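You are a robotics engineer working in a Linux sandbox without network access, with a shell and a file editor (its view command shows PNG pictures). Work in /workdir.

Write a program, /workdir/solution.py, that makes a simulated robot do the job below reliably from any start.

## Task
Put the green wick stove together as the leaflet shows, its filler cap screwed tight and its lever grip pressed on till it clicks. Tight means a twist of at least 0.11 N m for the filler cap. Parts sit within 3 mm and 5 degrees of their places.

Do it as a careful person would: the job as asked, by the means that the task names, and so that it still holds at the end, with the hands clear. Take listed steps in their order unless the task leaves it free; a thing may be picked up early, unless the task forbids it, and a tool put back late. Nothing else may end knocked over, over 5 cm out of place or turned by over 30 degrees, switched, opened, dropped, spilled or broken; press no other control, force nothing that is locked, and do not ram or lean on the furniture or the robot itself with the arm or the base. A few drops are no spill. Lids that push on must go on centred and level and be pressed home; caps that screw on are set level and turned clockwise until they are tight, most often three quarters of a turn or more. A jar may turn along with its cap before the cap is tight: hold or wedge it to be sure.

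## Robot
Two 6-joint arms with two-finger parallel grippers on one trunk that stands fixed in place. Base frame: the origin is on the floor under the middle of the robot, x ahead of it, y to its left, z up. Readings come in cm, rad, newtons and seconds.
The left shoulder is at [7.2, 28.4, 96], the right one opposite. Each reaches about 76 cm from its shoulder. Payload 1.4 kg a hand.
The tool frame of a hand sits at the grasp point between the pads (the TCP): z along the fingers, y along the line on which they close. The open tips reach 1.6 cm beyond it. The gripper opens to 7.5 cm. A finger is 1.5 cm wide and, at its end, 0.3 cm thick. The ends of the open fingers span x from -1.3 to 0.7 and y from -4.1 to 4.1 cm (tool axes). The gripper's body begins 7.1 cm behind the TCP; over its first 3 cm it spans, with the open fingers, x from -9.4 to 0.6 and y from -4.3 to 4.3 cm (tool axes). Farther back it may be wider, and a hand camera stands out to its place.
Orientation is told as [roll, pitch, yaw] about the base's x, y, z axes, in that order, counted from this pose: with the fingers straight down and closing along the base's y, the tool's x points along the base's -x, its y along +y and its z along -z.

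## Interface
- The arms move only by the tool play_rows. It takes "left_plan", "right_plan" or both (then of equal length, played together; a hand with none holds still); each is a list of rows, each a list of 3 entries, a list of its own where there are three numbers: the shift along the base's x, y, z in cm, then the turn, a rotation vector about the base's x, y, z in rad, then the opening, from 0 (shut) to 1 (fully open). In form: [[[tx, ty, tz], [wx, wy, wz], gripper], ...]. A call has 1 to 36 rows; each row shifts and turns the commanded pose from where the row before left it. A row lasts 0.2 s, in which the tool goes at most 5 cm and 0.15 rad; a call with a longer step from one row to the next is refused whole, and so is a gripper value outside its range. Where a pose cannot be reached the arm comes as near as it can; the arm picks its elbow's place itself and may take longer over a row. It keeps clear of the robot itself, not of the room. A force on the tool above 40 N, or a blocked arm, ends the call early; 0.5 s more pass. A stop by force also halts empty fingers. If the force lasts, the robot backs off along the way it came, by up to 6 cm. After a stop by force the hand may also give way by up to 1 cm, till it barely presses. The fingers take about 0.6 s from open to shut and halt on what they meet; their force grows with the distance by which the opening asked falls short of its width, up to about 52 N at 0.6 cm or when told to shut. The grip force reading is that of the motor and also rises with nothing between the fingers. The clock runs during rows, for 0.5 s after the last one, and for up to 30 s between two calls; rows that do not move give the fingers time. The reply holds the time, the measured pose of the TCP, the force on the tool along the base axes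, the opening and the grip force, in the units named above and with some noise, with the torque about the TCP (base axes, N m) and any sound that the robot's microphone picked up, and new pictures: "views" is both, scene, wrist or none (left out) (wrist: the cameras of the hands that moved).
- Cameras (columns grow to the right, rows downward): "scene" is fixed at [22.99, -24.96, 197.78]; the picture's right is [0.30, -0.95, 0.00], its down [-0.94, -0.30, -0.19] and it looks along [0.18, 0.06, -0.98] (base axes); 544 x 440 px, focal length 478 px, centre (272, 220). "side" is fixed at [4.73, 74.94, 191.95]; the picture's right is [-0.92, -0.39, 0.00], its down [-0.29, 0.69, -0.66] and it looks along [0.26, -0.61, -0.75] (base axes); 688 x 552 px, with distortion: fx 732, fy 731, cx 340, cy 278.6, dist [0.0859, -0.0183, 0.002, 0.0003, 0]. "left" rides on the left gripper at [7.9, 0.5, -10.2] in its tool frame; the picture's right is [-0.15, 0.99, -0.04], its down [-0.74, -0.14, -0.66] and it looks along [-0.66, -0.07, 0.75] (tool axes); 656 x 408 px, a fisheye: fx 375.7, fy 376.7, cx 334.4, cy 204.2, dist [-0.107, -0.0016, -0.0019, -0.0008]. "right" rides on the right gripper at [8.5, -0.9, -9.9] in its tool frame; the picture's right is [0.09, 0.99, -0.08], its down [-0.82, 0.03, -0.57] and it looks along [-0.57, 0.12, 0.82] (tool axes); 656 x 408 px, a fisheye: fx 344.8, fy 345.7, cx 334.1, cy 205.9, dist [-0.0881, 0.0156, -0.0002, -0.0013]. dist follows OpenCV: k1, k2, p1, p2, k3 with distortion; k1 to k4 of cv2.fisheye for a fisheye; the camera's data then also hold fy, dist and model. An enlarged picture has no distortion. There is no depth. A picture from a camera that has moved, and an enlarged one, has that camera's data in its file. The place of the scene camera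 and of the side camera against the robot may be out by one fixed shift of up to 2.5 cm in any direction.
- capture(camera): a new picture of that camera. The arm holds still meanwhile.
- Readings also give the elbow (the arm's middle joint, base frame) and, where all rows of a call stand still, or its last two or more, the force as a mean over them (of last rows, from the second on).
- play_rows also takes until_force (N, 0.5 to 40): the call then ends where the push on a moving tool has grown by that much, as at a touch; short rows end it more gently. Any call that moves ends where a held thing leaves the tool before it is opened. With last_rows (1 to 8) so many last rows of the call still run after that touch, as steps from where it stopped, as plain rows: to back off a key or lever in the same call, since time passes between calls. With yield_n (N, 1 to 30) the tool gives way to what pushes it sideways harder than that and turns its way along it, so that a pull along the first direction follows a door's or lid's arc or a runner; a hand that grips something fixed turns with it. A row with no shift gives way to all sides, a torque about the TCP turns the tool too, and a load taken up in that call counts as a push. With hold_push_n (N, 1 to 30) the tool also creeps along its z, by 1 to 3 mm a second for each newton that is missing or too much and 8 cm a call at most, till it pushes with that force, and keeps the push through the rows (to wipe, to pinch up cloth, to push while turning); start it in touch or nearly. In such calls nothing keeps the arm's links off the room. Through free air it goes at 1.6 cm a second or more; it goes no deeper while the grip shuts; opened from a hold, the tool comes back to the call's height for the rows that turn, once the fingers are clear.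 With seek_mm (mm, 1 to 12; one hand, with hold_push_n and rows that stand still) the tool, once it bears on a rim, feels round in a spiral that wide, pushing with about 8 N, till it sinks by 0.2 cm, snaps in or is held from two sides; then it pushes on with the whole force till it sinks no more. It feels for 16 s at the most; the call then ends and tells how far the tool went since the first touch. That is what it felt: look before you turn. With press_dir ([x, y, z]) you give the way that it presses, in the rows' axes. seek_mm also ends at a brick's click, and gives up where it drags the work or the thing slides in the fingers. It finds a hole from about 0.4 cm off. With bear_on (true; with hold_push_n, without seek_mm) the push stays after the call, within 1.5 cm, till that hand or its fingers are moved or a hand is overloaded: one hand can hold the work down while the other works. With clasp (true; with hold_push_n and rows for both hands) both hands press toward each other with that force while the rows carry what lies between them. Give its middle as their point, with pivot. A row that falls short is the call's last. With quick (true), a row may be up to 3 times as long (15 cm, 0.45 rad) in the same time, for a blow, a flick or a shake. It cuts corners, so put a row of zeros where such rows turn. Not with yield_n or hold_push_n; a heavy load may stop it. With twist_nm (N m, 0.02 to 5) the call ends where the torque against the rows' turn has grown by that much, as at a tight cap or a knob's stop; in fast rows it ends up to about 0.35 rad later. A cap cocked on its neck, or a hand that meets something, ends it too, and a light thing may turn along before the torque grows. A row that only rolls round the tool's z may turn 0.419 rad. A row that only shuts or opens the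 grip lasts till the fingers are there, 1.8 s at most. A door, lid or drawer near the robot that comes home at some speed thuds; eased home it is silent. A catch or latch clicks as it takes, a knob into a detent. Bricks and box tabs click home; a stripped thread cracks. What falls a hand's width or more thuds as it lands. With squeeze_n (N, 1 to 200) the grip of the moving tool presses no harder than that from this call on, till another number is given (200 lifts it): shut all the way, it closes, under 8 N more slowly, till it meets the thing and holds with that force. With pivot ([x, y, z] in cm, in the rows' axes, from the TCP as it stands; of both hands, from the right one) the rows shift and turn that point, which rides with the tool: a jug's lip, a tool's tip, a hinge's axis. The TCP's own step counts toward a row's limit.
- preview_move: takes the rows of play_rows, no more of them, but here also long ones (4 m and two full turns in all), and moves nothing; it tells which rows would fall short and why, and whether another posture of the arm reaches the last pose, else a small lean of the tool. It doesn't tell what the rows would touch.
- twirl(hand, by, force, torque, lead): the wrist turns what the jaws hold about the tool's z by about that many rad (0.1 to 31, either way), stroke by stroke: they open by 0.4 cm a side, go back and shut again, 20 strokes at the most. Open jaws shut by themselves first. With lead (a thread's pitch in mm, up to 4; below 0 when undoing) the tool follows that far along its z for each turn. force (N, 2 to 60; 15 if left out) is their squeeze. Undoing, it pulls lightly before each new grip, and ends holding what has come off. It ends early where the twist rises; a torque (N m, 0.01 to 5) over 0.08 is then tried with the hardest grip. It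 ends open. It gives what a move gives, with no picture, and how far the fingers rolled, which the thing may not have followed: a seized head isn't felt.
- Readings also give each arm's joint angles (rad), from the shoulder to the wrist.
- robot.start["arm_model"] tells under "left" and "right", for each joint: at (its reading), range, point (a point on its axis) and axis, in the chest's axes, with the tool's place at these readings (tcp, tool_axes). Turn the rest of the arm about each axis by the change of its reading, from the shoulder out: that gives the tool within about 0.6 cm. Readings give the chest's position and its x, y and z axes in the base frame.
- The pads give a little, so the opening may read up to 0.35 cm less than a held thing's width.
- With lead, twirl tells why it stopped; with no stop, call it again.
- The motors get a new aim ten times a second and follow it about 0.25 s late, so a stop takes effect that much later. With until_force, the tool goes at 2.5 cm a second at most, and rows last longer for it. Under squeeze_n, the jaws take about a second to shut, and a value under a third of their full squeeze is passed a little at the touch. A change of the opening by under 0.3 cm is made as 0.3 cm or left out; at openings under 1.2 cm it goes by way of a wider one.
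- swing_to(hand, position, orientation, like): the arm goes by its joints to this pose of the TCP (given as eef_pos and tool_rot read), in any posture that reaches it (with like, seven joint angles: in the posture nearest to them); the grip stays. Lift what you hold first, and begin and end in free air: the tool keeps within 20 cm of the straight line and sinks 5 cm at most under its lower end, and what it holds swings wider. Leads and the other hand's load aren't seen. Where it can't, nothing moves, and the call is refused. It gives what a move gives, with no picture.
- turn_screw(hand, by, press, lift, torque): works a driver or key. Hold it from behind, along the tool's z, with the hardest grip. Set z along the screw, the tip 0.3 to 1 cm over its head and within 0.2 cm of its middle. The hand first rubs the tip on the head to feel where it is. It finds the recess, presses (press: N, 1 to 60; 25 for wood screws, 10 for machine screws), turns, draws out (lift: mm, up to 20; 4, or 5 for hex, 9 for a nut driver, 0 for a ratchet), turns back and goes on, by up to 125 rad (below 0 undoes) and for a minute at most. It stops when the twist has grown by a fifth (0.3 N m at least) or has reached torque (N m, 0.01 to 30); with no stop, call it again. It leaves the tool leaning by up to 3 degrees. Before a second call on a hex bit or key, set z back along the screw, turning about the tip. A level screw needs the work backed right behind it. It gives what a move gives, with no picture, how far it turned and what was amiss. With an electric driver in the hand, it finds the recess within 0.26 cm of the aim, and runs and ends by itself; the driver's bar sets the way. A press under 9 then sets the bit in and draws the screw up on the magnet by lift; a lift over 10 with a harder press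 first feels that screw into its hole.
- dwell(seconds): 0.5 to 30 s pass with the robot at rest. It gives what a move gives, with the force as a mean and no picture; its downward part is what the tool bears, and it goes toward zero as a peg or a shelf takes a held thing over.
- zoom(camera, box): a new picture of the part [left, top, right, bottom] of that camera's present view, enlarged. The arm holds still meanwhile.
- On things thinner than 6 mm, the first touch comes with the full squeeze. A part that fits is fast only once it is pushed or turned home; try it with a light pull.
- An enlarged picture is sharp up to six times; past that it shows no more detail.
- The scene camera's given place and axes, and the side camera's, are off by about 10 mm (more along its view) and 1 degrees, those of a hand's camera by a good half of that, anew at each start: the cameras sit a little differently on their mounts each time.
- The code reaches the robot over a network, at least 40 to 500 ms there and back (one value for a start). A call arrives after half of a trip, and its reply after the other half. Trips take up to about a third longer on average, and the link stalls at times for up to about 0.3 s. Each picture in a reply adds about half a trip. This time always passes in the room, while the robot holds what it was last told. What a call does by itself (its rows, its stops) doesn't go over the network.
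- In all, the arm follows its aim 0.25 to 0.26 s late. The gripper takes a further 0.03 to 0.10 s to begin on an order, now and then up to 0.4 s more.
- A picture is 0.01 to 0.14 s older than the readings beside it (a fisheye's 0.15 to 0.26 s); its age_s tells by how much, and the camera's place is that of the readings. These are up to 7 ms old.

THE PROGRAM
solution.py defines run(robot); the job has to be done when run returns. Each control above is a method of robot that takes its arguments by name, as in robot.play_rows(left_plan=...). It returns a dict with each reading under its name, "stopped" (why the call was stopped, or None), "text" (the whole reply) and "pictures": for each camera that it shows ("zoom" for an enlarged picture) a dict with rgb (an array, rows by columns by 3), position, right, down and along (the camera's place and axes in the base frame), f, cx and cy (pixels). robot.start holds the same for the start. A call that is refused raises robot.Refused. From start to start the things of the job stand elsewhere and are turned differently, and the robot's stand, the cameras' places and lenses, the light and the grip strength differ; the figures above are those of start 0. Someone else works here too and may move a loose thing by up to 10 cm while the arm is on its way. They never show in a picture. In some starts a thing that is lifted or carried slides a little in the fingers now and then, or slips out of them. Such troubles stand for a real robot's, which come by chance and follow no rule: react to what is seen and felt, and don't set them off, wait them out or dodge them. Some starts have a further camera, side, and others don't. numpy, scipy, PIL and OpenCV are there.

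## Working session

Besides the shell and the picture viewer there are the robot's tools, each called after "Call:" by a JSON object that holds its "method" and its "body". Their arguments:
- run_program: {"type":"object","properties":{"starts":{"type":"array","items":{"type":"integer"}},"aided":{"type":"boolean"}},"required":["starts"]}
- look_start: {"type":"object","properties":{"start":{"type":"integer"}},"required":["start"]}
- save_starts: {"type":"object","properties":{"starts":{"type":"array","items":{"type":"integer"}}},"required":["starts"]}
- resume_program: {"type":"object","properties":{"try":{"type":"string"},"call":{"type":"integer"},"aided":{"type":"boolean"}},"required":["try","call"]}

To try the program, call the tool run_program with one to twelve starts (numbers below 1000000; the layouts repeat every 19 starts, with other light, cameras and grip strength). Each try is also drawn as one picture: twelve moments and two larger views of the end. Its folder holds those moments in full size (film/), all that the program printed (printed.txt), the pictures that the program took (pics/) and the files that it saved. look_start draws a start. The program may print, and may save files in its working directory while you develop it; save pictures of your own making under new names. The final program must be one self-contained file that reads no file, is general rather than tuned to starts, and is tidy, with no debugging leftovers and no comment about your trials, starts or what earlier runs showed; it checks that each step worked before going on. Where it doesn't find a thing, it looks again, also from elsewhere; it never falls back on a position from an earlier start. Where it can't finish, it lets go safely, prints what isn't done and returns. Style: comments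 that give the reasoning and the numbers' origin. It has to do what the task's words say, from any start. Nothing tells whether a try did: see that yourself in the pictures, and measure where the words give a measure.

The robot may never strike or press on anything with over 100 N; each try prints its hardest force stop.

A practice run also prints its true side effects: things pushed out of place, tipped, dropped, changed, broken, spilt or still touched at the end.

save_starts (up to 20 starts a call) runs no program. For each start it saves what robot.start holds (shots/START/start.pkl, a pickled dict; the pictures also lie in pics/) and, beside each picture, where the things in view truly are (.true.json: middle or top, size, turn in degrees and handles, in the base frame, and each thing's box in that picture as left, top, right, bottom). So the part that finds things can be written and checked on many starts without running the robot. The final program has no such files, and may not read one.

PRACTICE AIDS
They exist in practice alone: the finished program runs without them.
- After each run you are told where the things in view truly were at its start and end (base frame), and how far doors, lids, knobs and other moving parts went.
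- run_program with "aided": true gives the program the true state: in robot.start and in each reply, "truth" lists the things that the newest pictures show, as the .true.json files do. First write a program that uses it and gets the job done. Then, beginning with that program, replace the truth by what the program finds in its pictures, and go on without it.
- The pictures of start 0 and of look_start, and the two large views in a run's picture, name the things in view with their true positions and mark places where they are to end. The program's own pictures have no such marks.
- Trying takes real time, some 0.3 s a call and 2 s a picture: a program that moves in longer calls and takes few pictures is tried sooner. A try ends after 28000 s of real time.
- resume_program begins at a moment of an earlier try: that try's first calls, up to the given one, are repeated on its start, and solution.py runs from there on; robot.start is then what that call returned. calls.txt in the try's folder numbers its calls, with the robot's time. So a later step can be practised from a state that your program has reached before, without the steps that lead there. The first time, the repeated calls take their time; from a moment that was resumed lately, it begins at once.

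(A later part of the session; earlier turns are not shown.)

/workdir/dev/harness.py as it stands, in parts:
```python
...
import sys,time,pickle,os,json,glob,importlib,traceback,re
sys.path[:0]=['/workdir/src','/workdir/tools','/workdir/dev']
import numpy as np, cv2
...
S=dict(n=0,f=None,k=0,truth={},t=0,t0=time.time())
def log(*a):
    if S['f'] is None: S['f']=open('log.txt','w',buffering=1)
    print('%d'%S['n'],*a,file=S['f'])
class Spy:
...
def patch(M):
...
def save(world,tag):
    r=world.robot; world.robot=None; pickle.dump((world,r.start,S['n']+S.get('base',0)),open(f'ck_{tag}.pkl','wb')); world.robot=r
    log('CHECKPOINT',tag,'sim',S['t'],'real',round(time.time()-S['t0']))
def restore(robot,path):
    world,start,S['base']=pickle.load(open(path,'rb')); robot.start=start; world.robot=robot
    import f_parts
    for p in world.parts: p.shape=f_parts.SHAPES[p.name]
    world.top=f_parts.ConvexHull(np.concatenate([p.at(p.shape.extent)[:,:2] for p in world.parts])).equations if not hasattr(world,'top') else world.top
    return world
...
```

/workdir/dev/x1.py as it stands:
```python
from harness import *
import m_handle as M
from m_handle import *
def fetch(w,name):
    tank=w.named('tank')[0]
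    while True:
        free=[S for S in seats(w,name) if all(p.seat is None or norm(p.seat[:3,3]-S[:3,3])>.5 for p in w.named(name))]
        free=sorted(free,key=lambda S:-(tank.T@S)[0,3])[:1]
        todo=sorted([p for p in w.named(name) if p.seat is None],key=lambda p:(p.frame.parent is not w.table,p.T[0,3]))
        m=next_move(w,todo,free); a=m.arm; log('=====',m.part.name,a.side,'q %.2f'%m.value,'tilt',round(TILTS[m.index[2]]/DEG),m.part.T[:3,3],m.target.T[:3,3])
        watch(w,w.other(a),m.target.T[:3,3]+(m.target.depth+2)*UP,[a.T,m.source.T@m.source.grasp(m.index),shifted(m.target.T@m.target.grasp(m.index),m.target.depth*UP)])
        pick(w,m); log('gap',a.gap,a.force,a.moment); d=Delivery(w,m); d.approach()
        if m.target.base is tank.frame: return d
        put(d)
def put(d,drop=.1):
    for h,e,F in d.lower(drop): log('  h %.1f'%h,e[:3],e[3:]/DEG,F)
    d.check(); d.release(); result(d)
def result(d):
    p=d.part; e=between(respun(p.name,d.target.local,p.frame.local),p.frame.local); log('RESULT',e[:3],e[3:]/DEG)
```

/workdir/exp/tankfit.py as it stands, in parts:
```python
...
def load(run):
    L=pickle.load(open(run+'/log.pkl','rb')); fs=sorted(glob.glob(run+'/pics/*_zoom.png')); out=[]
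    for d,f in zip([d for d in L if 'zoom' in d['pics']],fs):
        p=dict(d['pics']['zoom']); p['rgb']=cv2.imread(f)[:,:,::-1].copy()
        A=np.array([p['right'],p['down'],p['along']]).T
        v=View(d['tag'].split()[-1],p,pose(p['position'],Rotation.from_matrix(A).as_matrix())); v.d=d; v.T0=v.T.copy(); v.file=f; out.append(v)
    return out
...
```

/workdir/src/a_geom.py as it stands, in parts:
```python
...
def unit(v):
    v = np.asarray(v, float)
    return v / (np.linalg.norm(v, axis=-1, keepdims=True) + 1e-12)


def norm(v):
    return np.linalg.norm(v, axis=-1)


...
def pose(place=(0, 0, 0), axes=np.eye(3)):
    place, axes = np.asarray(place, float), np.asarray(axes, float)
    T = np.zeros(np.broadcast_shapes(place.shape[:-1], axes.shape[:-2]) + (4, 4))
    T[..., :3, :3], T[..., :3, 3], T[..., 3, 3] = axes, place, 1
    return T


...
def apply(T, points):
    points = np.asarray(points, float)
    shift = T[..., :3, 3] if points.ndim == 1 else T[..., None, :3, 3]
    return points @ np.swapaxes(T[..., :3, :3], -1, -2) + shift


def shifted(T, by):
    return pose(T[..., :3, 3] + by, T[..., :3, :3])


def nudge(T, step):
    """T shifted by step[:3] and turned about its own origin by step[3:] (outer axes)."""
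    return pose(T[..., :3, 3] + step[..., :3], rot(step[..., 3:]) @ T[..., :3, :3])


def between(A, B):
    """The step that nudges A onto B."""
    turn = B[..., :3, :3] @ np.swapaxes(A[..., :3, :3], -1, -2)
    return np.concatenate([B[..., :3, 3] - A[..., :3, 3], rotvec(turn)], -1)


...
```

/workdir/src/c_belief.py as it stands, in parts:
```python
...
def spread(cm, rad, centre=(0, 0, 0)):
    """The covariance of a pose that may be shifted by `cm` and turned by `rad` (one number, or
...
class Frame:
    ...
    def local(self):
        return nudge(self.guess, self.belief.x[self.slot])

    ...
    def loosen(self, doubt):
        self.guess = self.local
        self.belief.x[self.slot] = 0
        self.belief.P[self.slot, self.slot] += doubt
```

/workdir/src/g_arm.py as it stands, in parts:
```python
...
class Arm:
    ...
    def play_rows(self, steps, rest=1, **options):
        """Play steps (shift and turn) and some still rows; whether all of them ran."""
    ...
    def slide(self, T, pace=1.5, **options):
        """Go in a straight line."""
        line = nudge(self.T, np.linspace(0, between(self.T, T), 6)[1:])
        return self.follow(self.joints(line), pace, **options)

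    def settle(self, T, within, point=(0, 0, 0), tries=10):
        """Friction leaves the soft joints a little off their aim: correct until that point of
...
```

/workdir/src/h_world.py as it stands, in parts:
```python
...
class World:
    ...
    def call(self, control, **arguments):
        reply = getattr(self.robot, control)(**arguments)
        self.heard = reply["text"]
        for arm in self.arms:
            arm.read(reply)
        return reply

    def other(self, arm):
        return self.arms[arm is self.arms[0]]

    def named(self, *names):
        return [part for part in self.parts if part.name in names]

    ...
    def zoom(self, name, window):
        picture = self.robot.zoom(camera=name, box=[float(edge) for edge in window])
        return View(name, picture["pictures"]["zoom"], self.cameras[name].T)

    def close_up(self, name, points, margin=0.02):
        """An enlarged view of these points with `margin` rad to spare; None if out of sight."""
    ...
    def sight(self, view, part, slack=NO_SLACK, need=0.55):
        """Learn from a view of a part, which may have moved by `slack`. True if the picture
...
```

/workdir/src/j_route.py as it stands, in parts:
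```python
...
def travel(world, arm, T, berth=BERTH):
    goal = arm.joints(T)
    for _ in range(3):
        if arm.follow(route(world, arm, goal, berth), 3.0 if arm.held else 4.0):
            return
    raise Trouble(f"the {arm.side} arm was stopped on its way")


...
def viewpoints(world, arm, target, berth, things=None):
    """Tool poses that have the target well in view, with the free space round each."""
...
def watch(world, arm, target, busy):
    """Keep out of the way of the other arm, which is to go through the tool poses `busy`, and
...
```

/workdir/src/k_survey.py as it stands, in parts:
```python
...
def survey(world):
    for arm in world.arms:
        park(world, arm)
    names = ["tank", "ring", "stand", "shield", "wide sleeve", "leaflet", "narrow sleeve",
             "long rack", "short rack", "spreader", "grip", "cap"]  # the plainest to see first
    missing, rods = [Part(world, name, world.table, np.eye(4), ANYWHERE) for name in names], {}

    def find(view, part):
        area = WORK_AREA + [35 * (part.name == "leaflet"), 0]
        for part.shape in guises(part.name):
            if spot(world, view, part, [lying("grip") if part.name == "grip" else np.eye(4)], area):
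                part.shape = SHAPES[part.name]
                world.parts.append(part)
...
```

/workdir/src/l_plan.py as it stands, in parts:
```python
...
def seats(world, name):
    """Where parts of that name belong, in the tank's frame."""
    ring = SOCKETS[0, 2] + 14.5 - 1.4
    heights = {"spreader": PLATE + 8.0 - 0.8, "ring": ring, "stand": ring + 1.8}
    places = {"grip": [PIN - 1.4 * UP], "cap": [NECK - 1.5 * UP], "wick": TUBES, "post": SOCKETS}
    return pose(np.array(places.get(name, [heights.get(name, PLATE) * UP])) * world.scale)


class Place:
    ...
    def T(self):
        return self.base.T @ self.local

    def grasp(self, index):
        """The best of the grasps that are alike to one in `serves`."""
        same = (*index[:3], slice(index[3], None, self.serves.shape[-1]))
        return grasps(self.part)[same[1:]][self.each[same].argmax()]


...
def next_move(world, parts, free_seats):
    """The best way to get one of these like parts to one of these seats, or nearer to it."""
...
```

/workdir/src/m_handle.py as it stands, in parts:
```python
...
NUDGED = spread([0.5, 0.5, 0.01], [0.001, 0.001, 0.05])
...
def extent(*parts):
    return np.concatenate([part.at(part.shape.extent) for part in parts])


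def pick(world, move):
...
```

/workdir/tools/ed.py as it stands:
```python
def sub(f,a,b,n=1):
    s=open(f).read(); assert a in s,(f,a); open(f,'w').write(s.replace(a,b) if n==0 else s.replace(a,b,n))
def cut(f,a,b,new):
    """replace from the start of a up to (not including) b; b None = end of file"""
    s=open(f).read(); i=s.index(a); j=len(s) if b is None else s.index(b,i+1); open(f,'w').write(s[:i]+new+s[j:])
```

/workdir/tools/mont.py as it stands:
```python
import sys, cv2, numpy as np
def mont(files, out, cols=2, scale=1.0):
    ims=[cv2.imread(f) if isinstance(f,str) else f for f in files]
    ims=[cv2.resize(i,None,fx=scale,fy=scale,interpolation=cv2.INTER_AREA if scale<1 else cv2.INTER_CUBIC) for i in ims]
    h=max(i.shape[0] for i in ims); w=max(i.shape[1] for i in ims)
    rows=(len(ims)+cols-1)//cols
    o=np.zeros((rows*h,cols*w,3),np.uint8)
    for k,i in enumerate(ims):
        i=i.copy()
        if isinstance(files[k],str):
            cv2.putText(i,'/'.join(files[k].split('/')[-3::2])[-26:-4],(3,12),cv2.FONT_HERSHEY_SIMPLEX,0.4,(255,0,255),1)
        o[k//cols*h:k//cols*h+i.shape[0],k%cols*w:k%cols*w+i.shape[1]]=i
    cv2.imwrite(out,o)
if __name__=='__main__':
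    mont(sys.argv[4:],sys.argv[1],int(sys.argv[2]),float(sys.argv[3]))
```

```bash
cd /workdir && awk '$1>=174' runs/013*/log.txt | grep see | cut -c1-150 | head -24; d=runs/013_start41; python tools/mont.py tmp/a.png 3 0.7 $(awk '$1>=174 && $1<=190' $d/log.txt | grep "see#.* post" | sed -E 's/.*see#([0-9]+).*/\1/' | awk -v d=$d '{printf "%s/s%04d.jpg ",d,$1}' | cut -d' ' -f1,2,5-8)
```

```text
174  see#143 side tank True sup 0.88 n388 sh0.34 step [ 0.01  0.   -0.  ] [-0.    0.01  0.05] sw 0.004 
174  see#144 side shield True sup 0.85 n257 sh0.73 step [ 0.02 -0.01 -0.01] [ 0.06  0.03 -0.  ] sw 0.020 
177  see right long rack None
177  see#146 right post True sup 0.79 n91 sh0.50 step [-0.11 -0.02 -0.01] [-0.92 -0.02  0.01] sw 0.002 
178  see#147 left long rack True sup 0.99 n88 sh0.34 step [-0.09 -0.03  0.02] [0.   0.07 0.05] sw -0.014 
178  see#148 left post True sup 0.86 n37 sh0.58 step [ 0.   -0.01  0.02] [0.68 0.17 0.  ] sw 0.003 
179  see#149 scene long rack True sup 0.78 n51 sh0.16 step [-0.4  -0.05 -0.  ] [ 0.   -0.   -0.18] sw -0.011 LOOSE
179  see scene post None
180  see#151 side long rack False sup 0.33 n218 sh0.69 step [ 0.04  0.   -0.  ] [ 0.   -0.    0.14] sw -0.020 
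180  see#152 side post False sup 0.29 n76 sh0.53 step [ 0.05  0.03 -0.01] [ 0.05 -0.01 -0.09] sw 0.011 
187  see right tank None
187  see#154 right post True sup 0.63 n75 sh0.51 step [-0.28  0.07 -0.01] [-0.11  1.3   0.07] sw 0.000 
188  see#155 left tank True sup 0.73 n330 sh0.23 step [0.06 0.02 0.06] [-0.03 -0.08  0.1 ] sw -0.003 
188  see#156 left post True sup 0.58 n98 sh0.68 step [ 0.05  0.07 -0.19] [ 0.34 -0.31  0.02] sw -0.002 
189  see#157 scene tank True sup 0.89 n197 sh0.18 step [-0.01 -0.    0.  ] [-0.   -0.   -0.03] sw 0.003 
189  see#158 scene post False sup 0.43 n23 sh0.18 step [-0.05  0.09  0.01] [0.1  0.2  0.05] sw -0.016 
190  see#159 side tank True sup 0.57 n338 sh0.30 step [-0.    0.01  0.  ] [0.   0.01 0.06] sw 0.005 
190  see#160 side post True sup 0.73 n95 sh0.68 step [0.04 0.14 0.02] [ 0.4  -0.16  0.21] sw 0.029 
201  see right tank None
201  see#162 right post True sup 0.74 n54 sh0.36 step [-0.89 -0.38  0.02] [-1.88  4.3  -0.15] sw 0.002 
202  see#163 left tank True sup 0.71 n361 sh0.27 step [ 0.05 -0.03 -0.  ] [ 0.01 -0.06  0.66] sw 0.003 
202  see#164 left post True sup 0.58 n106 sh0.72 step [ 0.61  0.32 -0.08] [ 0.36 -0.48  0.23] sw -0.005 LOOSE
203  see#165 scene tank True sup 0.77 n176 sh0.16 step [-0.01 -0.01  0.  ] [-0.01  0.   -0.07] sw 0.001 
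203  see scene post None
```

View /workdir/tmp/a.png

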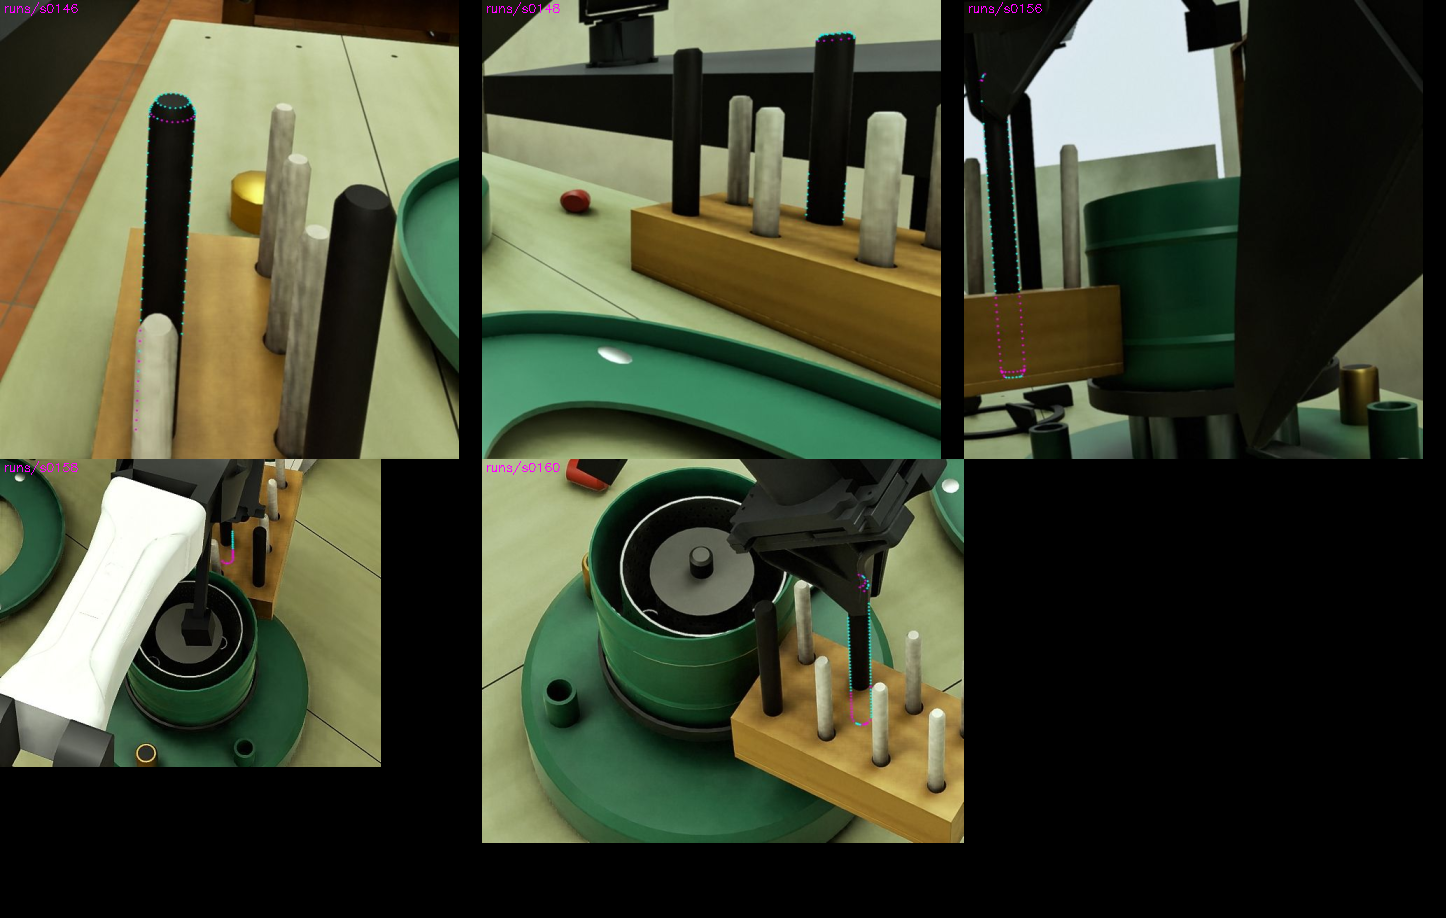

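```bash
cd /workdir && head -3 runs/013*/calls.txt | cut -c1-100; tail -2 runs/013*/calls.txt | cut -c1-100; cat > solution.py <<'E'
import sys; sys.path.insert(0,'/workdir/dev')
from x1 import *
def run(robot):
    patch(M); w=restore(Spy(robot),'/workdir/runs/011_start41/ck_survey.pkl')
    try:
        tank=w.named('tank')[0]; p=sorted(w.named('post'),key=lambda p:p.T[0,3])[0]; rack=w.named('long rack')[0]
        m=next_move(w,[p],sorted(seats(w,'post'),key=lambda S:-(tank.T@S)[0,3])[:1]); a=m.arm
        watch(w,w.other(a),p.T[:3,3]+5*UP,[a.T,m.source.T@m.source.grasp(m.index)])
        m.source.depth=-2; pick(w,m); T0=a.T; P0=p.T; R0=rack.T; save(w,'grab')
        for h in [0,.3,.6,1,1.5,2.2,3,4.5]:
            a.settle(shifted(T0,h*UP),.05,p.frame.local[:3,3],tries=4)
            rack.frame.loosen(spread([.1,.1,.5],.03))
            for c in ('left','side','right'): w.sight(w.close_up(c,extent(rack)),rack)
            e=between(R0,rack.T); log('H',h,'foot',between(P0,p.T)[:3],'rack',e[:3],e[3:]/DEG,'F',a.force)
    except Exception: log(traceback.format_exc())
E
```

```text
1 5.5 s play_rows
2 10.4 s play_rows
3 10.6 s zoom
310 486.9 s zoom
311 487.3 s zoom
```

Call:
{"method": "resume_program", "body": {"try": "011_start41", "call": 87}}

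```text
start 41: the program ran to its end; ended at 272 s after 67 calls; force stops 0; side effects: stove post2 is still touched; picture: runs/014_start41/film.png
truly, at the start (base frame, cm): stove tank middle [45.9, -13.9, 79.2], turned -76.0 degrees; stove wick middle [24.4, 9.4, 80.2], turned 113.0 degrees; stove wick middle [24.9, 6.0, 80.2], turned 34.0 degrees; stove wick middle [29.2, 3.0, 80.2], turned 54.0 degrees; stove wick middle [25.8, -0.9, 80.2], turned 153.0 degrees; stove wick middle [28.3, 9.9, 80.2], turned 54.0 degrees; stove wick middle [35.1, -53.7, 80.2], turned -69.0 degrees; stove wick middle [34.2, -58.0, 80.2], turned 108.0 degrees; stove wick middle [28.7, 6.5, 80.2], turned 121.0 degrees; narrow burner sleeve middle [31.1, 28.9, 78.1], turned 67.0 degrees; wide burner sleeve middle [44.7, -36.3, 78.6], turned -91.0 degrees; heat shield middle [31.2, -39.4, 79.1], turned -167.0 degrees; flame spreader middle [24.1, -29.7, 75.7], turned 147.0 degrees; stove post middle [29.7, -0.4, 81.8], turned -94.0 degrees; stove post middle [25.4, 2.5, 81.8], turned -96.0 degrees; stove post middle [36.0, -49.5, 81.8], turned 152.0 degrees
truly, at the end (base frame, cm): stove tank middle [45.9, -13.9, 79.2], turned -76.0 degrees; stove wick middle [24.4, 9.6, 84.6], turned 111.0 degrees; stove wick middle [24.8, 6.1, 84.6], turned 32.0 degrees; stove wick middle [29.0, 3.0, 84.5], turned 52.0 degrees; stove wick middle [25.5, -0.8, 84.6], turned 151.0 degrees; stove wick middle [28.3, 10.0, 84.6], turned 52.0 degrees; stove wick middle [35.1, -53.7, 80.2], turned -69.0 degrees; stove wick middle [34.2, -58.0, 80.2], turned 108.0 degrees; stove wick middle [28.6, 6.5, 84.6], turned 119.0 degrees; narrow burner sleeve middle [31.1, 28.9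, 78.1], turned 67.0 degrees; wide burner sleeve middle [44.7, -36.3, 78.6], turned -91.0 degrees; heat shield middle [31.2, -39.4, 79.1], turned -167.0 degrees; flame spreader middle [24.1, -29.7, 75.7], turned 147.0 degrees; stove post middle [29.3, -0.4, 86.2], turned -95.0 degrees; stove post middle [25.1, 2.6, 86.4], turned -95.0 degrees; stove post middle [36.0, -49.5, 81.8], turned 152.0 degrees
```

```bash
cd /workdir; grep -vE "see|settle" runs/014*/log.txt | cut -c1-150; grep "see.*rack" runs/014*/log.txt | head -8 | cut -c1-130
```

```text
15 CHECKPOINT grab sim 228.9 real 22
18 H 0 foot [ 0.03 -0.01 -0.  ] rack [-0.04 -0.01 -0.02] [ 0.02  0.01 -0.2 ] F [ 0.1 -0.3  0.2]
25 H 0.3 foot [-0.21 -0.24  0.1 ] rack [-0.26 -0.25  0.04] [-0.16  0.41 -1.5 ] F [ 1.1  0.7 -2.2]
32 H 0.6 foot [ 0.12 -0.24  0.45] rack [-0.1  -0.2   0.39] [ 1.17  1.38 -3.66] F [-1.4 -0.7 -3.1]
39 H 1 foot [-0.01  0.01  1.01] rack [-0.06 -0.05  0.94] [-0.02  0.11 -1.97] F [ 1.3  0.1 -4.3]
46 H 1.5 foot [-0.08 -0.    1.58] rack [-0.12 -0.03  1.45] [ 0.07  0.29 -2.28] F [ 0.4  0.2 -4. ]
53 H 2.2 foot [-0.08 -0.11  2.19] rack [-0.12 -0.15  2.02] [-0.09  0.35 -2.18] F [ 1.3  1.3 -4. ]
60 H 3 foot [0.02 0.   3.07] rack [-0.01 -0.03  2.87] [-0.03  0.17 -2.4 ] F [ 1.1 -0.3 -3.4]
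67 H 4.5 foot [-0.12  0.13  4.58] rack [-0.18  0.09  4.38] [ 0.17  0.34 -1.93] F [-0.1  0.6 -4.5]
3  see#1 right long rack True sup 0.81 n108 sh0.25 step [-0.05  0.28  0.01] [ 0.05  0.03 -0.05] sw 0.002 
4  see#3 left long rack True sup 0.89 n63 sh0.15 step [-0.07 -0.13  0.02] [-0.04  0.01 -0.2 ] sw 0.002 
5  see#5 scene long rack True sup 0.85 n75 sh0.27 step [-0.01  0.01  0.  ] [-0.    0.    0.03] sw -0.002 
6  see#7 side long rack True sup 0.99 n217 sh0.69 step [-0.02 -0.   -0.01] [0.02 0.   0.03] sw -0.015 
16  see#9 left long rack True sup 0.88 n64 sh0.15 step [-0.02 -0.02 -0.02] [ 0.06  0.09 -0.12] sw 0.000 
17  see#10 side long rack True sup 0.98 n218 sh0.69 step [-0.02  0.01  0.04] [-0.04 -0.07 -0.11] sw -0.017 
18  see#11 right long rack True sup 0.86 n182 sh0.42 step [-0.04  0.03 -0.03] [0.   0.05 0.08] sw -0.003 
23  see#12 left long rack True sup 0.85 n60 sh0.14 step [-0.13 -0.24 -0.03] [ 0.21 -1.37 -1.09] sw -0.002 
```

```bash
cd /workdir
cat > solution.py <<'E'
import sys; sys.path.insert(0,'/workdir/dev')
from x1 import *
def run(robot):
    patch(M); w=restore(Spy(robot),'/workdir/runs/011_start41/ck_survey.pkl')
    try:
        tank=w.named('tank')[0]; p=sorted(w.named('post'),key=lambda p:p.T[0,3])[0]; rack=w.named('long rack')[0]
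        m=next_move(w,[p],sorted(seats(w,'post'),key=lambda S:-(tank.T@S)[0,3])[:1]); a=m.arm
        m.source.depth=-2; pick(w,m); P0=p.T; R0=rack.T; L=inv(p.frame.local)
        d=unit((R0[:3,3]-P0[:3,3])*[1,1,0]); P1=nudge(P0,np.r_[0,0,.3,np.cross(UP,d)*2*DEG])
        for h in [0,.4,.8,1.5,2.2,3,4.5]:
            a.slide(P1@pose(h*UP)@L,.1)
            rack.frame.loosen(spread([.2,.2,.5],.03))
            for c in ('side','right'): w.sight(w.close_up(c,extent(rack)),rack)
            e=between(R0,rack.T); log('H',h,'foot',between(P0,p.T)[:3],'out',rack.own(p.T[:3,3]),'rack',e[:3],e[3:]/DEG,'F',a.force)
    except Exception: log(traceback.format_exc())
E
```

```text
(no output)
```

Call:
{"method": "resume_program", "body": {"try": "011_start41", "call": 87}}

```text
start 41: the program ran to its end; ended at 257 s after 34 calls; force stops 0; side effects: stove post2 is still touched; picture: runs/015_start41/film.png
truly, at the start (base frame, cm): stove tank middle [45.9, -13.9, 79.2], turned -76.0 degrees; stove wick middle [24.4, 9.4, 80.2], turned 113.0 degrees; stove wick middle [24.9, 6.0, 80.2], turned 34.0 degrees; stove wick middle [29.2, 3.0, 80.2], turned 54.0 degrees; stove wick middle [25.8, -0.9, 80.2], turned 153.0 degrees; stove wick middle [28.3, 9.9, 80.2], turned 54.0 degrees; stove wick middle [35.1, -53.7, 80.2], turned -69.0 degrees; stove wick middle [34.2, -58.0, 80.2], turned 108.0 degrees; stove wick middle [28.7, 6.5, 80.2], turned 121.0 degrees; narrow burner sleeve middle [31.1, 28.9, 78.1], turned 67.0 degrees; wide burner sleeve middle [44.7, -36.3, 78.6], turned -91.0 degrees; heat shield middle [31.2, -39.4, 79.1], turned -167.0 degrees; flame spreader middle [24.1, -29.7, 75.7], turned 147.0 degrees; stove post middle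 [29.7, -0.4, 81.8], turned -94.0 degrees; stove post middle [25.4, 2.5, 81.8], turned -96.0 degrees; stove post middle [36.0, -49.5, 81.8], turned 152.0 degrees
truly, at the end (base frame, cm): stove tank middle [45.9, -13.9, 79.2], turned -76.0 degrees; stove wick middle [25.1, 9.9, 84.5], turned 110.0 degrees; stove wick middle [25.4, 6.5, 84.6], turned 32.0 degrees; stove wick middle [29.6, 3.4, 84.6], turned 51.0 degrees; stove wick middle [26.0, -0.5, 84.8], turned 151.0 degrees; stove wick middle [29.0, 10.3, 84.4], turned 51.0 degrees; stove wick middle [35.1, -53.7, 80.2], turned -69.0 degrees; stove wick middle [34.2, -58.0, 80.2], turned 108.0 degrees; stove wick middle [29.3, 6.8, 84.5], turned 119.0 degrees; narrow burner sleeve middle [31.1, 28.9, 78.1], turned 67.0 degrees; wide burner sleeve middle [44.7, -36.3, 78.6], turned -91.0 degrees; heat shield middle [31.2, -39.4, 79.1], turned -167.0 degrees; flame spreader middle [24.1, -29.7, 75.7], turned 147.0 degrees; stove post middle [29.8, -0.2, 86.3], turned -96.0 degrees; stove post middle [25.7, 2.9, 86.5], turned -96.0 degrees; stove post middle [36.0, -49.5, 81.8], turned 152.0 degrees
```

```bash
cd /workdir; grep -vE "see|settle" runs/015*/log.txt | cut -c1-170
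```

```text
16 H 0 foot [-0.15  0.13  0.29] out [-1.86  1.94  0.64] rack [-0.15  0.09  0.18] [-1.1   1.36 -1.36] F [-0.5 -1.2 -0.9]
19 H 0.4 foot [-0.2   0.01  0.35] out [-1.89  1.94  0.66] rack [-0.2  -0.02  0.21] [-1.31  1.53 -1.58] F [-1.3 -1.4 -1.9]
22 H 0.8 foot [-0.43 -0.45  0.64] out [-1.89  1.93  0.66] rack [-0.43 -0.51  0.43] [-2.43  2.25 -2.05] F [-0.9  0.2 -3.3]
25 H 1.5 foot [-0.49 -1.31  0.91] out [-1.88  1.92  0.67] rack [-0.48 -1.43  0.64] [-3.92  2.6  -2.98] F [-0.6 -0.2 -4.7]
28 H 2.2 foot [-0.27 -0.77  2.18] out [-1.88  1.92  0.69] rack [-0.26 -0.86  1.93] [-2.9   2.03 -2.62] F [ 0.6  1.2 -4.7]
31 H 3 foot [-0.02  0.16  3.29] out [-1.85  1.9   0.68] rack [-0.02  0.06  3.13] [-1.27  1.65 -2.63] F [ 0.4  0.1 -4.4]
34 H 4.5 foot [0.11 0.2  4.64] out [-1.9   1.92  0.78] rack [0.12 0.15 4.37] [-1.4   1.78 -2.69] F [ 0.2 -0.1 -4.6]
```

```bash
cd /workdir && ls runs | tail -3 && cat > solution.py <<'E'
import sys; sys.path.insert(0,'/workdir/dev')
from x1 import *
def shot(w,c,P,tag,r=2.2):
    lens=w.robot.start['pictures'][c]; size=np.array(lens['rgb'].shape[1::-1]); L=apply(inv(w.cameras[c].T),P); t=np.arctan2(norm(L[:2]),L[2])
    t=t*(1+lens['dist'][0]*t*t) if lens.get('model')=='fisheye' else np.tan(t); m=lens['f']*t*unit(L[:2])+[lens['cx'],lens['cy']]; h=max(r*lens['f']/norm(L),34)
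    if np.any(m<0) or np.any(m>size): return
    v=w.zoom(c,[*np.maximum(m-h,0),*np.minimum(m+h,size)]); pickle.dump((v,P),open(f'v_{tag}_{c}.pkl','wb')); cv2.imwrite(f'v_{tag}_{c}.png',v.rgb[::-1,::-1,::-1])
def run(robot):
    patch(M); w=restore(Spy(robot),'/workdir/runs/011_start41/ck_survey.pkl')
    try:
        rack=w.named('long rack')[0]; a=w.arms[0]
        for nm,a in(('long rack',w.arms[0]),('short rack',w.arms[1])):
            rack=w.named(nm)[0]; tgt=rack.at([0,0,4.5])
            P,_=viewpoints(w,a,tgt,2.0); rays=(P@a.camera.local)[:,:3,3]-tgt; travel(w,a,P[unit(rays)[:,2].argmax()],2.0); log('elev',unit(rays)[:,2].max())
            w.sight(w.close_up(a.side,extent(rack)),rack,NUDGED)
            for k,x in enumerate((-3.6,3.6)): shot(w,a.side,rack.at([x,0,4.5]),nm[0]+str(k),4.2)
        save(w,'end')
    except Exception: log(traceback.format_exc())
E
```

```text
013_start41
014_start41
015_start41
```

Call:
{"method": "resume_program", "body": {"try": "011_start41", "call": 87}}

```text
start 41: the program ran to its end; ended at 218 s after 8 calls; force stops 0; side effects: none; picture: runs/016_start41/film.png
truly, at the start (base frame, cm): stove tank middle [45.9, -13.9, 79.2], turned -76.0 degrees; stove wick middle [24.4, 9.4, 80.2], turned 113.0 degrees; stove wick middle [24.9, 6.0, 80.2], turned 34.0 degrees; stove wick middle [29.2, 3.0, 80.2], turned 54.0 degrees; stove wick middle [25.8, -0.9, 80.2], turned 153.0 degrees; stove wick middle [28.3, 9.9, 80.2], turned 54.0 degrees; stove wick middle [35.1, -53.7, 80.2], turned -69.0 degrees; stove wick middle [34.2, -58.0, 80.2], turned 108.0 degrees; stove wick middle [28.7, 6.5, 80.2], turned 121.0 degrees; narrow burner sleeve middle [31.1, 28.9, 78.1], turned 67.0 degrees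; wide burner sleeve middle [44.7, -36.3, 78.6], turned -91.0 degrees; heat shield middle [31.2, -39.4, 79.1], turned -167.0 degrees; flame spreader middle [24.1, -29.7, 75.7], turned 147.0 degrees; stove post middle [29.7, -0.4, 81.8], turned -94.0 degrees; stove post middle [25.4, 2.5, 81.8], turned -96.0 degrees; stove post middle [36.0, -49.5, 81.8], turned 152.0 degrees
truly, at the end (base frame, cm): stove tank middle [45.9, -13.9, 79.2], turned -76.0 degrees; stove wick middle [24.4, 9.4, 80.2], turned 113.0 degrees; stove wick middle [24.9, 6.0, 80.2], turned 34.0 degrees; stove wick middle [29.2, 3.0, 80.2], turned 54.0 degrees; stove wick middle [25.8, -0.9, 80.2], turned 153.0 degrees; stove wick middle [28.3, 9.9, 80.2], turned 54.0 degrees; stove wick middle [35.1, -53.7, 80.2], turned -69.0 degrees; stove wick middle [34.2, -58.0, 80.2], turned 108.0 degrees; stove wick middle [28.7, 6.5, 80.2], turned 121.0 degrees; narrow burner sleeve middle [31.1, 28.9, 78.1], turned 67.0 degrees; wide burner sleeve middle [44.7, -36.3, 78.6], turned -91.0 degrees; heat shield middle [31.2, -39.4, 79.1], turned -167.0 degrees; flame spreader middle [24.1, -29.7, 75.7], turned 147.0 degrees; stove post middle [29.7, -0.4, 81.8], turned -94.0 degrees; stove post middle [25.4, 2.5, 81.8], turned -96.0 degrees; stove post middle [36.0, -49.5, 81.8], turned 152.0 degrees
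```

```bash
cd /workdir && d=runs/$(ls runs | tail -1); cut -c1-150 $d/log.txt; python tools/mont.py tmp/a.png 2 1 $d/v_*.png
```

```text
1 elev 0.9833654530738499
2  see#1 left long rack True sup 0.57 n229 sh0.54 step [ 0.05 -0.05  0.07] [ 0.02  0.06 -0.  ] sw 0.006 
5 elev 0.993147319437611
6  see#2 right short rack True sup 0.63 n157 sh0.36 step [-0.05 -0.22  0.01] [-0.02 -0.    0.13] sw 0.000 
8 CHECKPOINT end sim 216.7 real 16
```

View /workdir/tmp/a.png

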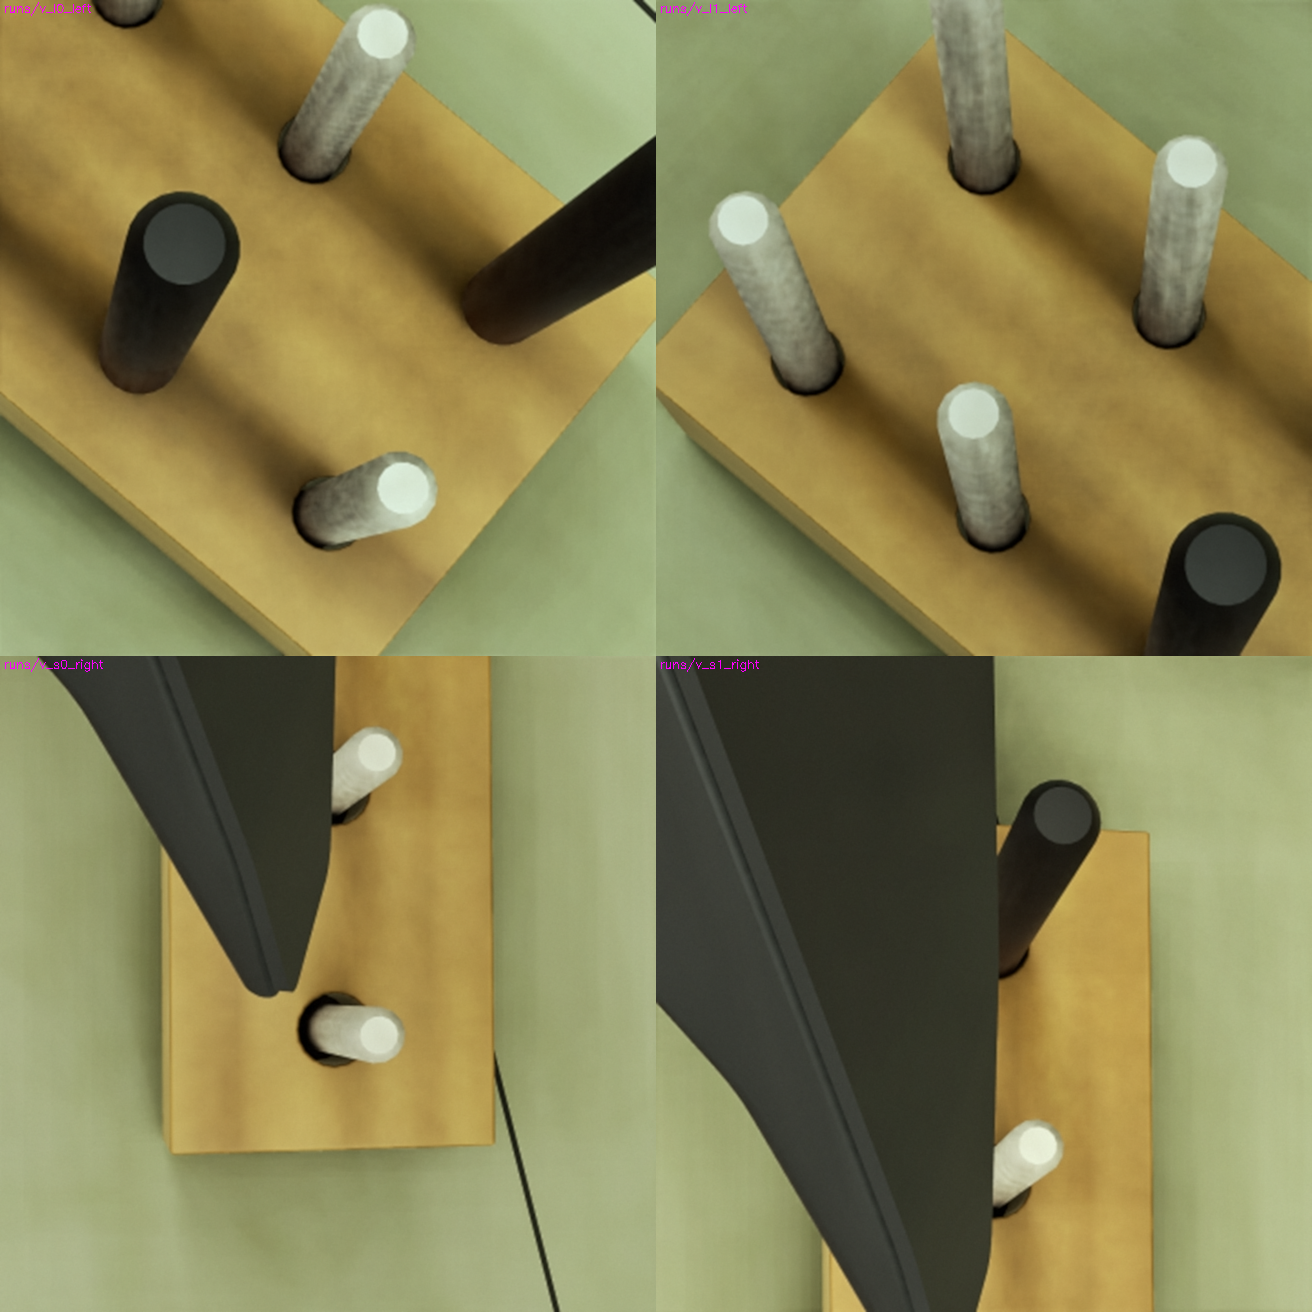

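```bash
cd /workdir
cat > dev/t1.py <<'E'
import json,numpy as np
from scipy.cluster.hierarchy import fcluster,linkage
for s in range(19):
    tr={}
    for c in('scene','side','left','right'):
        try:
            for t in json.load(open(f'shots/{s}/pics/000_{c}.true.json'))['things']: tr[tuple(t['centre'])]=t
        except FileNotFoundError: pass
    tr=list(tr.values()); R=[t for t in tr if t['name'] in('stove wick','stove post')]; P=np.array([t['centre'][:2] for t in R]); k=fcluster(linkage(P,'single'),6,'distance'); big=k==np.bincount(k).argmax()
    c=P[big].mean(0); u=np.linalg.svd(P[big]-c)[2]
    print(s,len(R),'long',c.round(),'yaw %.0f'%(np.degrees(np.arctan2(u[0,1],u[0,0]))%180),'dL %.0f dR %.0f'%(np.hypot(c[0]-6,c[1]-30),np.hypot(c[0]-6,c[1]+30)),'posts',[tuple((u@(p-c)).round().astype(int).tolist()) for p,t,b in zip(P,R,big) if b and 'post' in t['name']])
E
python dev/t1.py
```

```text
0 11 long [ 38. -58.] yaw 102 dL 94 dR 43 posts [(-5, -2), (2, -2), (5, 2)]
1 11 long [ 35. -45.] yaw 95 dL 80 dR 32 posts [(-2, 2)]
2 11 long [ 26. -62.] yaw 84 dL 94 dR 37 posts []
3 11 long [27.  4.] yaw 98 dL 33 dR 40 posts [(-5, -2), (-2, 2)]
4 11 long [37.  8.] yaw 101 dL 38 dR 49 posts [(5, -2), (5, 2)]
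5 11 long [ 42. -27.] yaw 104 dL 68 dR 36 posts []
6 11 long [43. 17.] yaw 96 dL 39 dR 60 posts []
7 11 long [ 28. -58.] yaw 79 dL 91 dR 36 posts [(2, 2), (2, -2)]
8 11 long [34. -3.] yaw 85 dL 43 dR 39 posts [(-5, 2), (5, -2)]
9 11 long [39. 15.] yaw 93 dL 36 dR 55 posts [(-2, 2), (2, 2)]
10 11 long [ 27. -53.] yaw 96 dL 85 dR 31 posts []
11 11 long [36.  4.] yaw 106 dL 40 dR 45 posts [(5, -2), (-2, 2), (-2, -2)]
12 11 long [ 25. -54.] yaw 91 dL 87 dR 31 posts [(5, 2), (-5, 2), (-5, -2)]
13 11 long [28. 22.] yaw 77 dL 23 dR 56 posts []
14 11 long [35. -0.] yaw 81 dL 42 dR 41 posts [(5, 2), (2, -2), (-2, -2)]
15 11 long [28. -4.] yaw 74 dL 41 dR 34 posts []
16 11 long [ 29. -22.] yaw 63 dL 56 dR 24 posts []
17 11 long [33.  9.] yaw 92 dL 34 dR 47 posts [(5, -2), (-2, 2)]
18 11 long [ 28. -11.] yaw 84 dL 47 dR 29 posts [(5, 2), (5, -2)]
```

```bash
cd /workdir
cat > solution.py <<'E'
import sys; sys.path.insert(0,'/workdir/dev')
from x1 import *
def run(robot):
    patch(M); w=restore(Spy(robot),'/workdir/runs/011_start41/ck_survey.pkl')
    try:
        tank=w.named('tank')[0]; p=sorted(w.named('post'),key=lambda p:p.T[0,3])[0]; rack=w.named('long rack')[0]
        m=next_move(w,[p],sorted(seats(w,'post'),key=lambda S:-(tank.T@S)[0,3])[:1]); a=m.arm
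        m.source.depth=-2; pick(w,m); P0=p.T; R0=rack.T; L=inv(p.frame.local)
        def meas(tag):
            rack.frame.loosen(spread([.2,.2,.7],.03))
            for c in ('side','right'): w.sight(w.close_up(c,extent(rack)),rack)
            e=between(R0,rack.T); log('H',tag,'t %.0f real %.0f'%(S['t'],time.time()-S['t0']),'out',rack.own(p.T[:3,3]),'rack',e[:3],e[3:]/DEG,'F',a.force)
        a.slide(P0@pose(1.5*UP)@L,.5); a.settle(P0@pose(1.5*UP)@L,.1); meas('up')
        for k in range(3): w.call('dwell',seconds=30); meas('dwell')
        a.settle(P0@pose(2.5*UP)@L,.1); meas('up')
        piv=(apply(a.T,PINCH)-a.T[:3,3]).tolist()
        for k in range(2): a.play_rows([[0,0,0,0,0,.14*s] for s in [1,-1,-1,1]*8],pivot=piv); meas('twist')
        for k in range(2): a.play_rows([[0,0,0,0,0,.3*s] for s in [1,-1]*16],pivot=piv,quick=True); meas('qtwist')
        for k in range(2): a.play_rows([[0,0,3*s,0,0,0] for s in [1,-1]*16]); meas('bob')
    except Exception: log(traceback.format_exc())
E
```

```text
(no output)
```

Call:
{"method": "resume_program", "body": {"try": "011_start41", "call": 87}}

```text
start 41: the program ran to its end; ended at 381 s after 52 calls; force stops 0; side effects: stove post2 is still touched; picture: runs/017_start41/film.png
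truly, at the start (base frame, cm): stove tank middle [45.9, -13.9, 79.2], turned -76.0 degrees; stove wick middle [24.4, 9.4, 80.2], turned 113.0 degrees; stove wick middle [24.9, 6.0, 80.2], turned 34.0 degrees; stove wick middle [29.2, 3.0, 80.2], turned 54.0 degrees; stove wick middle [25.8, -0.9, 80.2], turned 153.0 degrees; stove wick middle [28.3, 9.9, 80.2], turned 54.0 degrees; stove wick middle [35.1, -53.7, 80.2], turned -69.0 degrees; stove wick middle [34.2, -58.0, 80.2], turned 108.0 degrees; stove wick middle [28.7, 6.5, 80.2], turned 121.0 degrees; narrow burner sleeve middle [31.1, 28.9, 78.1], turned 67.0 degrees; wide burner sleeve middle [44.7, -36.3, 78.6], turned -91.0 degrees; heat shield middle [31.2, -39.4, 79.1], turned -167.0 degrees; flame spreader middle [24.1, -29.7, 75.7], turned 147.0 degrees; stove post middle [29.7, -0.4, 81.8], turned -94.0 degrees; stove post middle [25.4, 2.5, 81.8], turned -96.0 degrees; stove post middle [36.0, -49.5, 81.8], turned 152.0 degrees
truly, at the end (base frame, cm): stove tank middle [45.9, -13.9, 79.2], turned -76.0 degrees; stove wick middle [24.5, 9.7, 82.3], turned 111.0 degrees; stove wick middle [24.9, 6.2, 82.3], turned 21.0 degrees; stove wick middle [29.1, 3.1, 82.3], turned 51.0 degrees; stove wick middle [25.5, -0.7, 82.3], turned 150.0 degrees; stove wick middle [28.3, 10.1, 82.2], turned 52.0 degrees; stove wick middle [35.1, -53.7, 80.2], turned -69.0 degrees; stove wick middle [34.2, -58.0, 80.2], turned 108.0 degrees; stove wick middle [28.7, 6.7, 82.2], turned 153.0 degrees; narrow burner sleeve middle [31.1, 28.9, 78.1], turned 67.0 degrees; wide burner sleeve middle [44.7, -36.3, 78.6], turned -91.0 degrees; heat shield middle [31.2, -39.4, 79.1], turned -167.0 degrees; flame spreader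 middle [24.1, -29.7, 75.7], turned 147.0 degrees; stove post middle [29.4, -0.3, 84.0], turned -96.0 degrees; stove post middle [25.2, 2.8, 84.6], turned -96.0 degrees; stove post middle [36.0, -49.5, 81.8], turned 152.0 degrees
```

```bash
cd /workdir && d=runs/$(ls runs | tail -1); grep -vE "see|settle" $d/log.txt | cut -c1-170
```

```text
22 H up t 233 real 30 out [-1.94  1.9   0.66] rack [ 0.1  -0.05  1.48] [ 0.17  0.1  -2.42] F [ 1.   1.2 -4.6]
25 H dwell t 264 real 64 out [-1.94  1.87  0.83] rack [ 0.02 -0.05  1.3 ] [ 0.09  0.35 -2.3 ] F [ 0.7  1.2 -3.9]
28 H dwell t 296 real 97 out [-1.92  1.86  0.96] rack [ 0.01 -0.08  1.16] [-0.01  0.35 -2.26] F [ 0.4  0.6 -3.9]
31 H dwell t 328 real 130 out [-1.9   1.85  1.11] rack [ 0.01 -0.1   1.02] [-0.1   0.37 -2.22] F [ 0.4  0.9 -4.9]
34 H up t 330 real 134 out [-1.91  1.86  1.13] rack [-0.03 -0.17  1.79] [-0.45  0.54 -2.17] F [-0.9 -0.1 -4.8]
37 H twist t 338 real 147 out [-1.86  1.8   1.03] rack [-0.24  0.13  2.13] [ 0.54  0.44 -2.33] F [-0.7 -0.1 -3.7]
40 H twist t 346 real 158 out [-1.84  1.81  1.12] rack [-0.31  0.01  1.88] [ 0.02  0.53 -2.08] F [ 0.8 -1.4 -4.7]
43 H qtwist t 355 real 172 out [-1.88  1.87  1.34] rack [ 0.07 -0.04  1.68] [-0.62  0.46 -2.11] F [ 0.8  1.  -3.8]
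46 H qtwist t 363 real 186 out [-1.87  1.85  1.35] rack [0.14 0.12 1.79] [-0.35  0.48 -2.11] F [-0.4 -0.3 -4.6]
49 H bob t 372 real 198 out [-1.85  1.83  1.31] rack [-0.09 -0.07  2.09] [ 0.04  0.24 -2.01] F [ 0.6 -0.1 -3.5]
52 H bob t 380 real 210 out [-1.84  1.83  1.37] rack [-0.16  0.25  2.01] [-0.06  0.28 -2.06] F [-0.3  0.7 -2.6]
```

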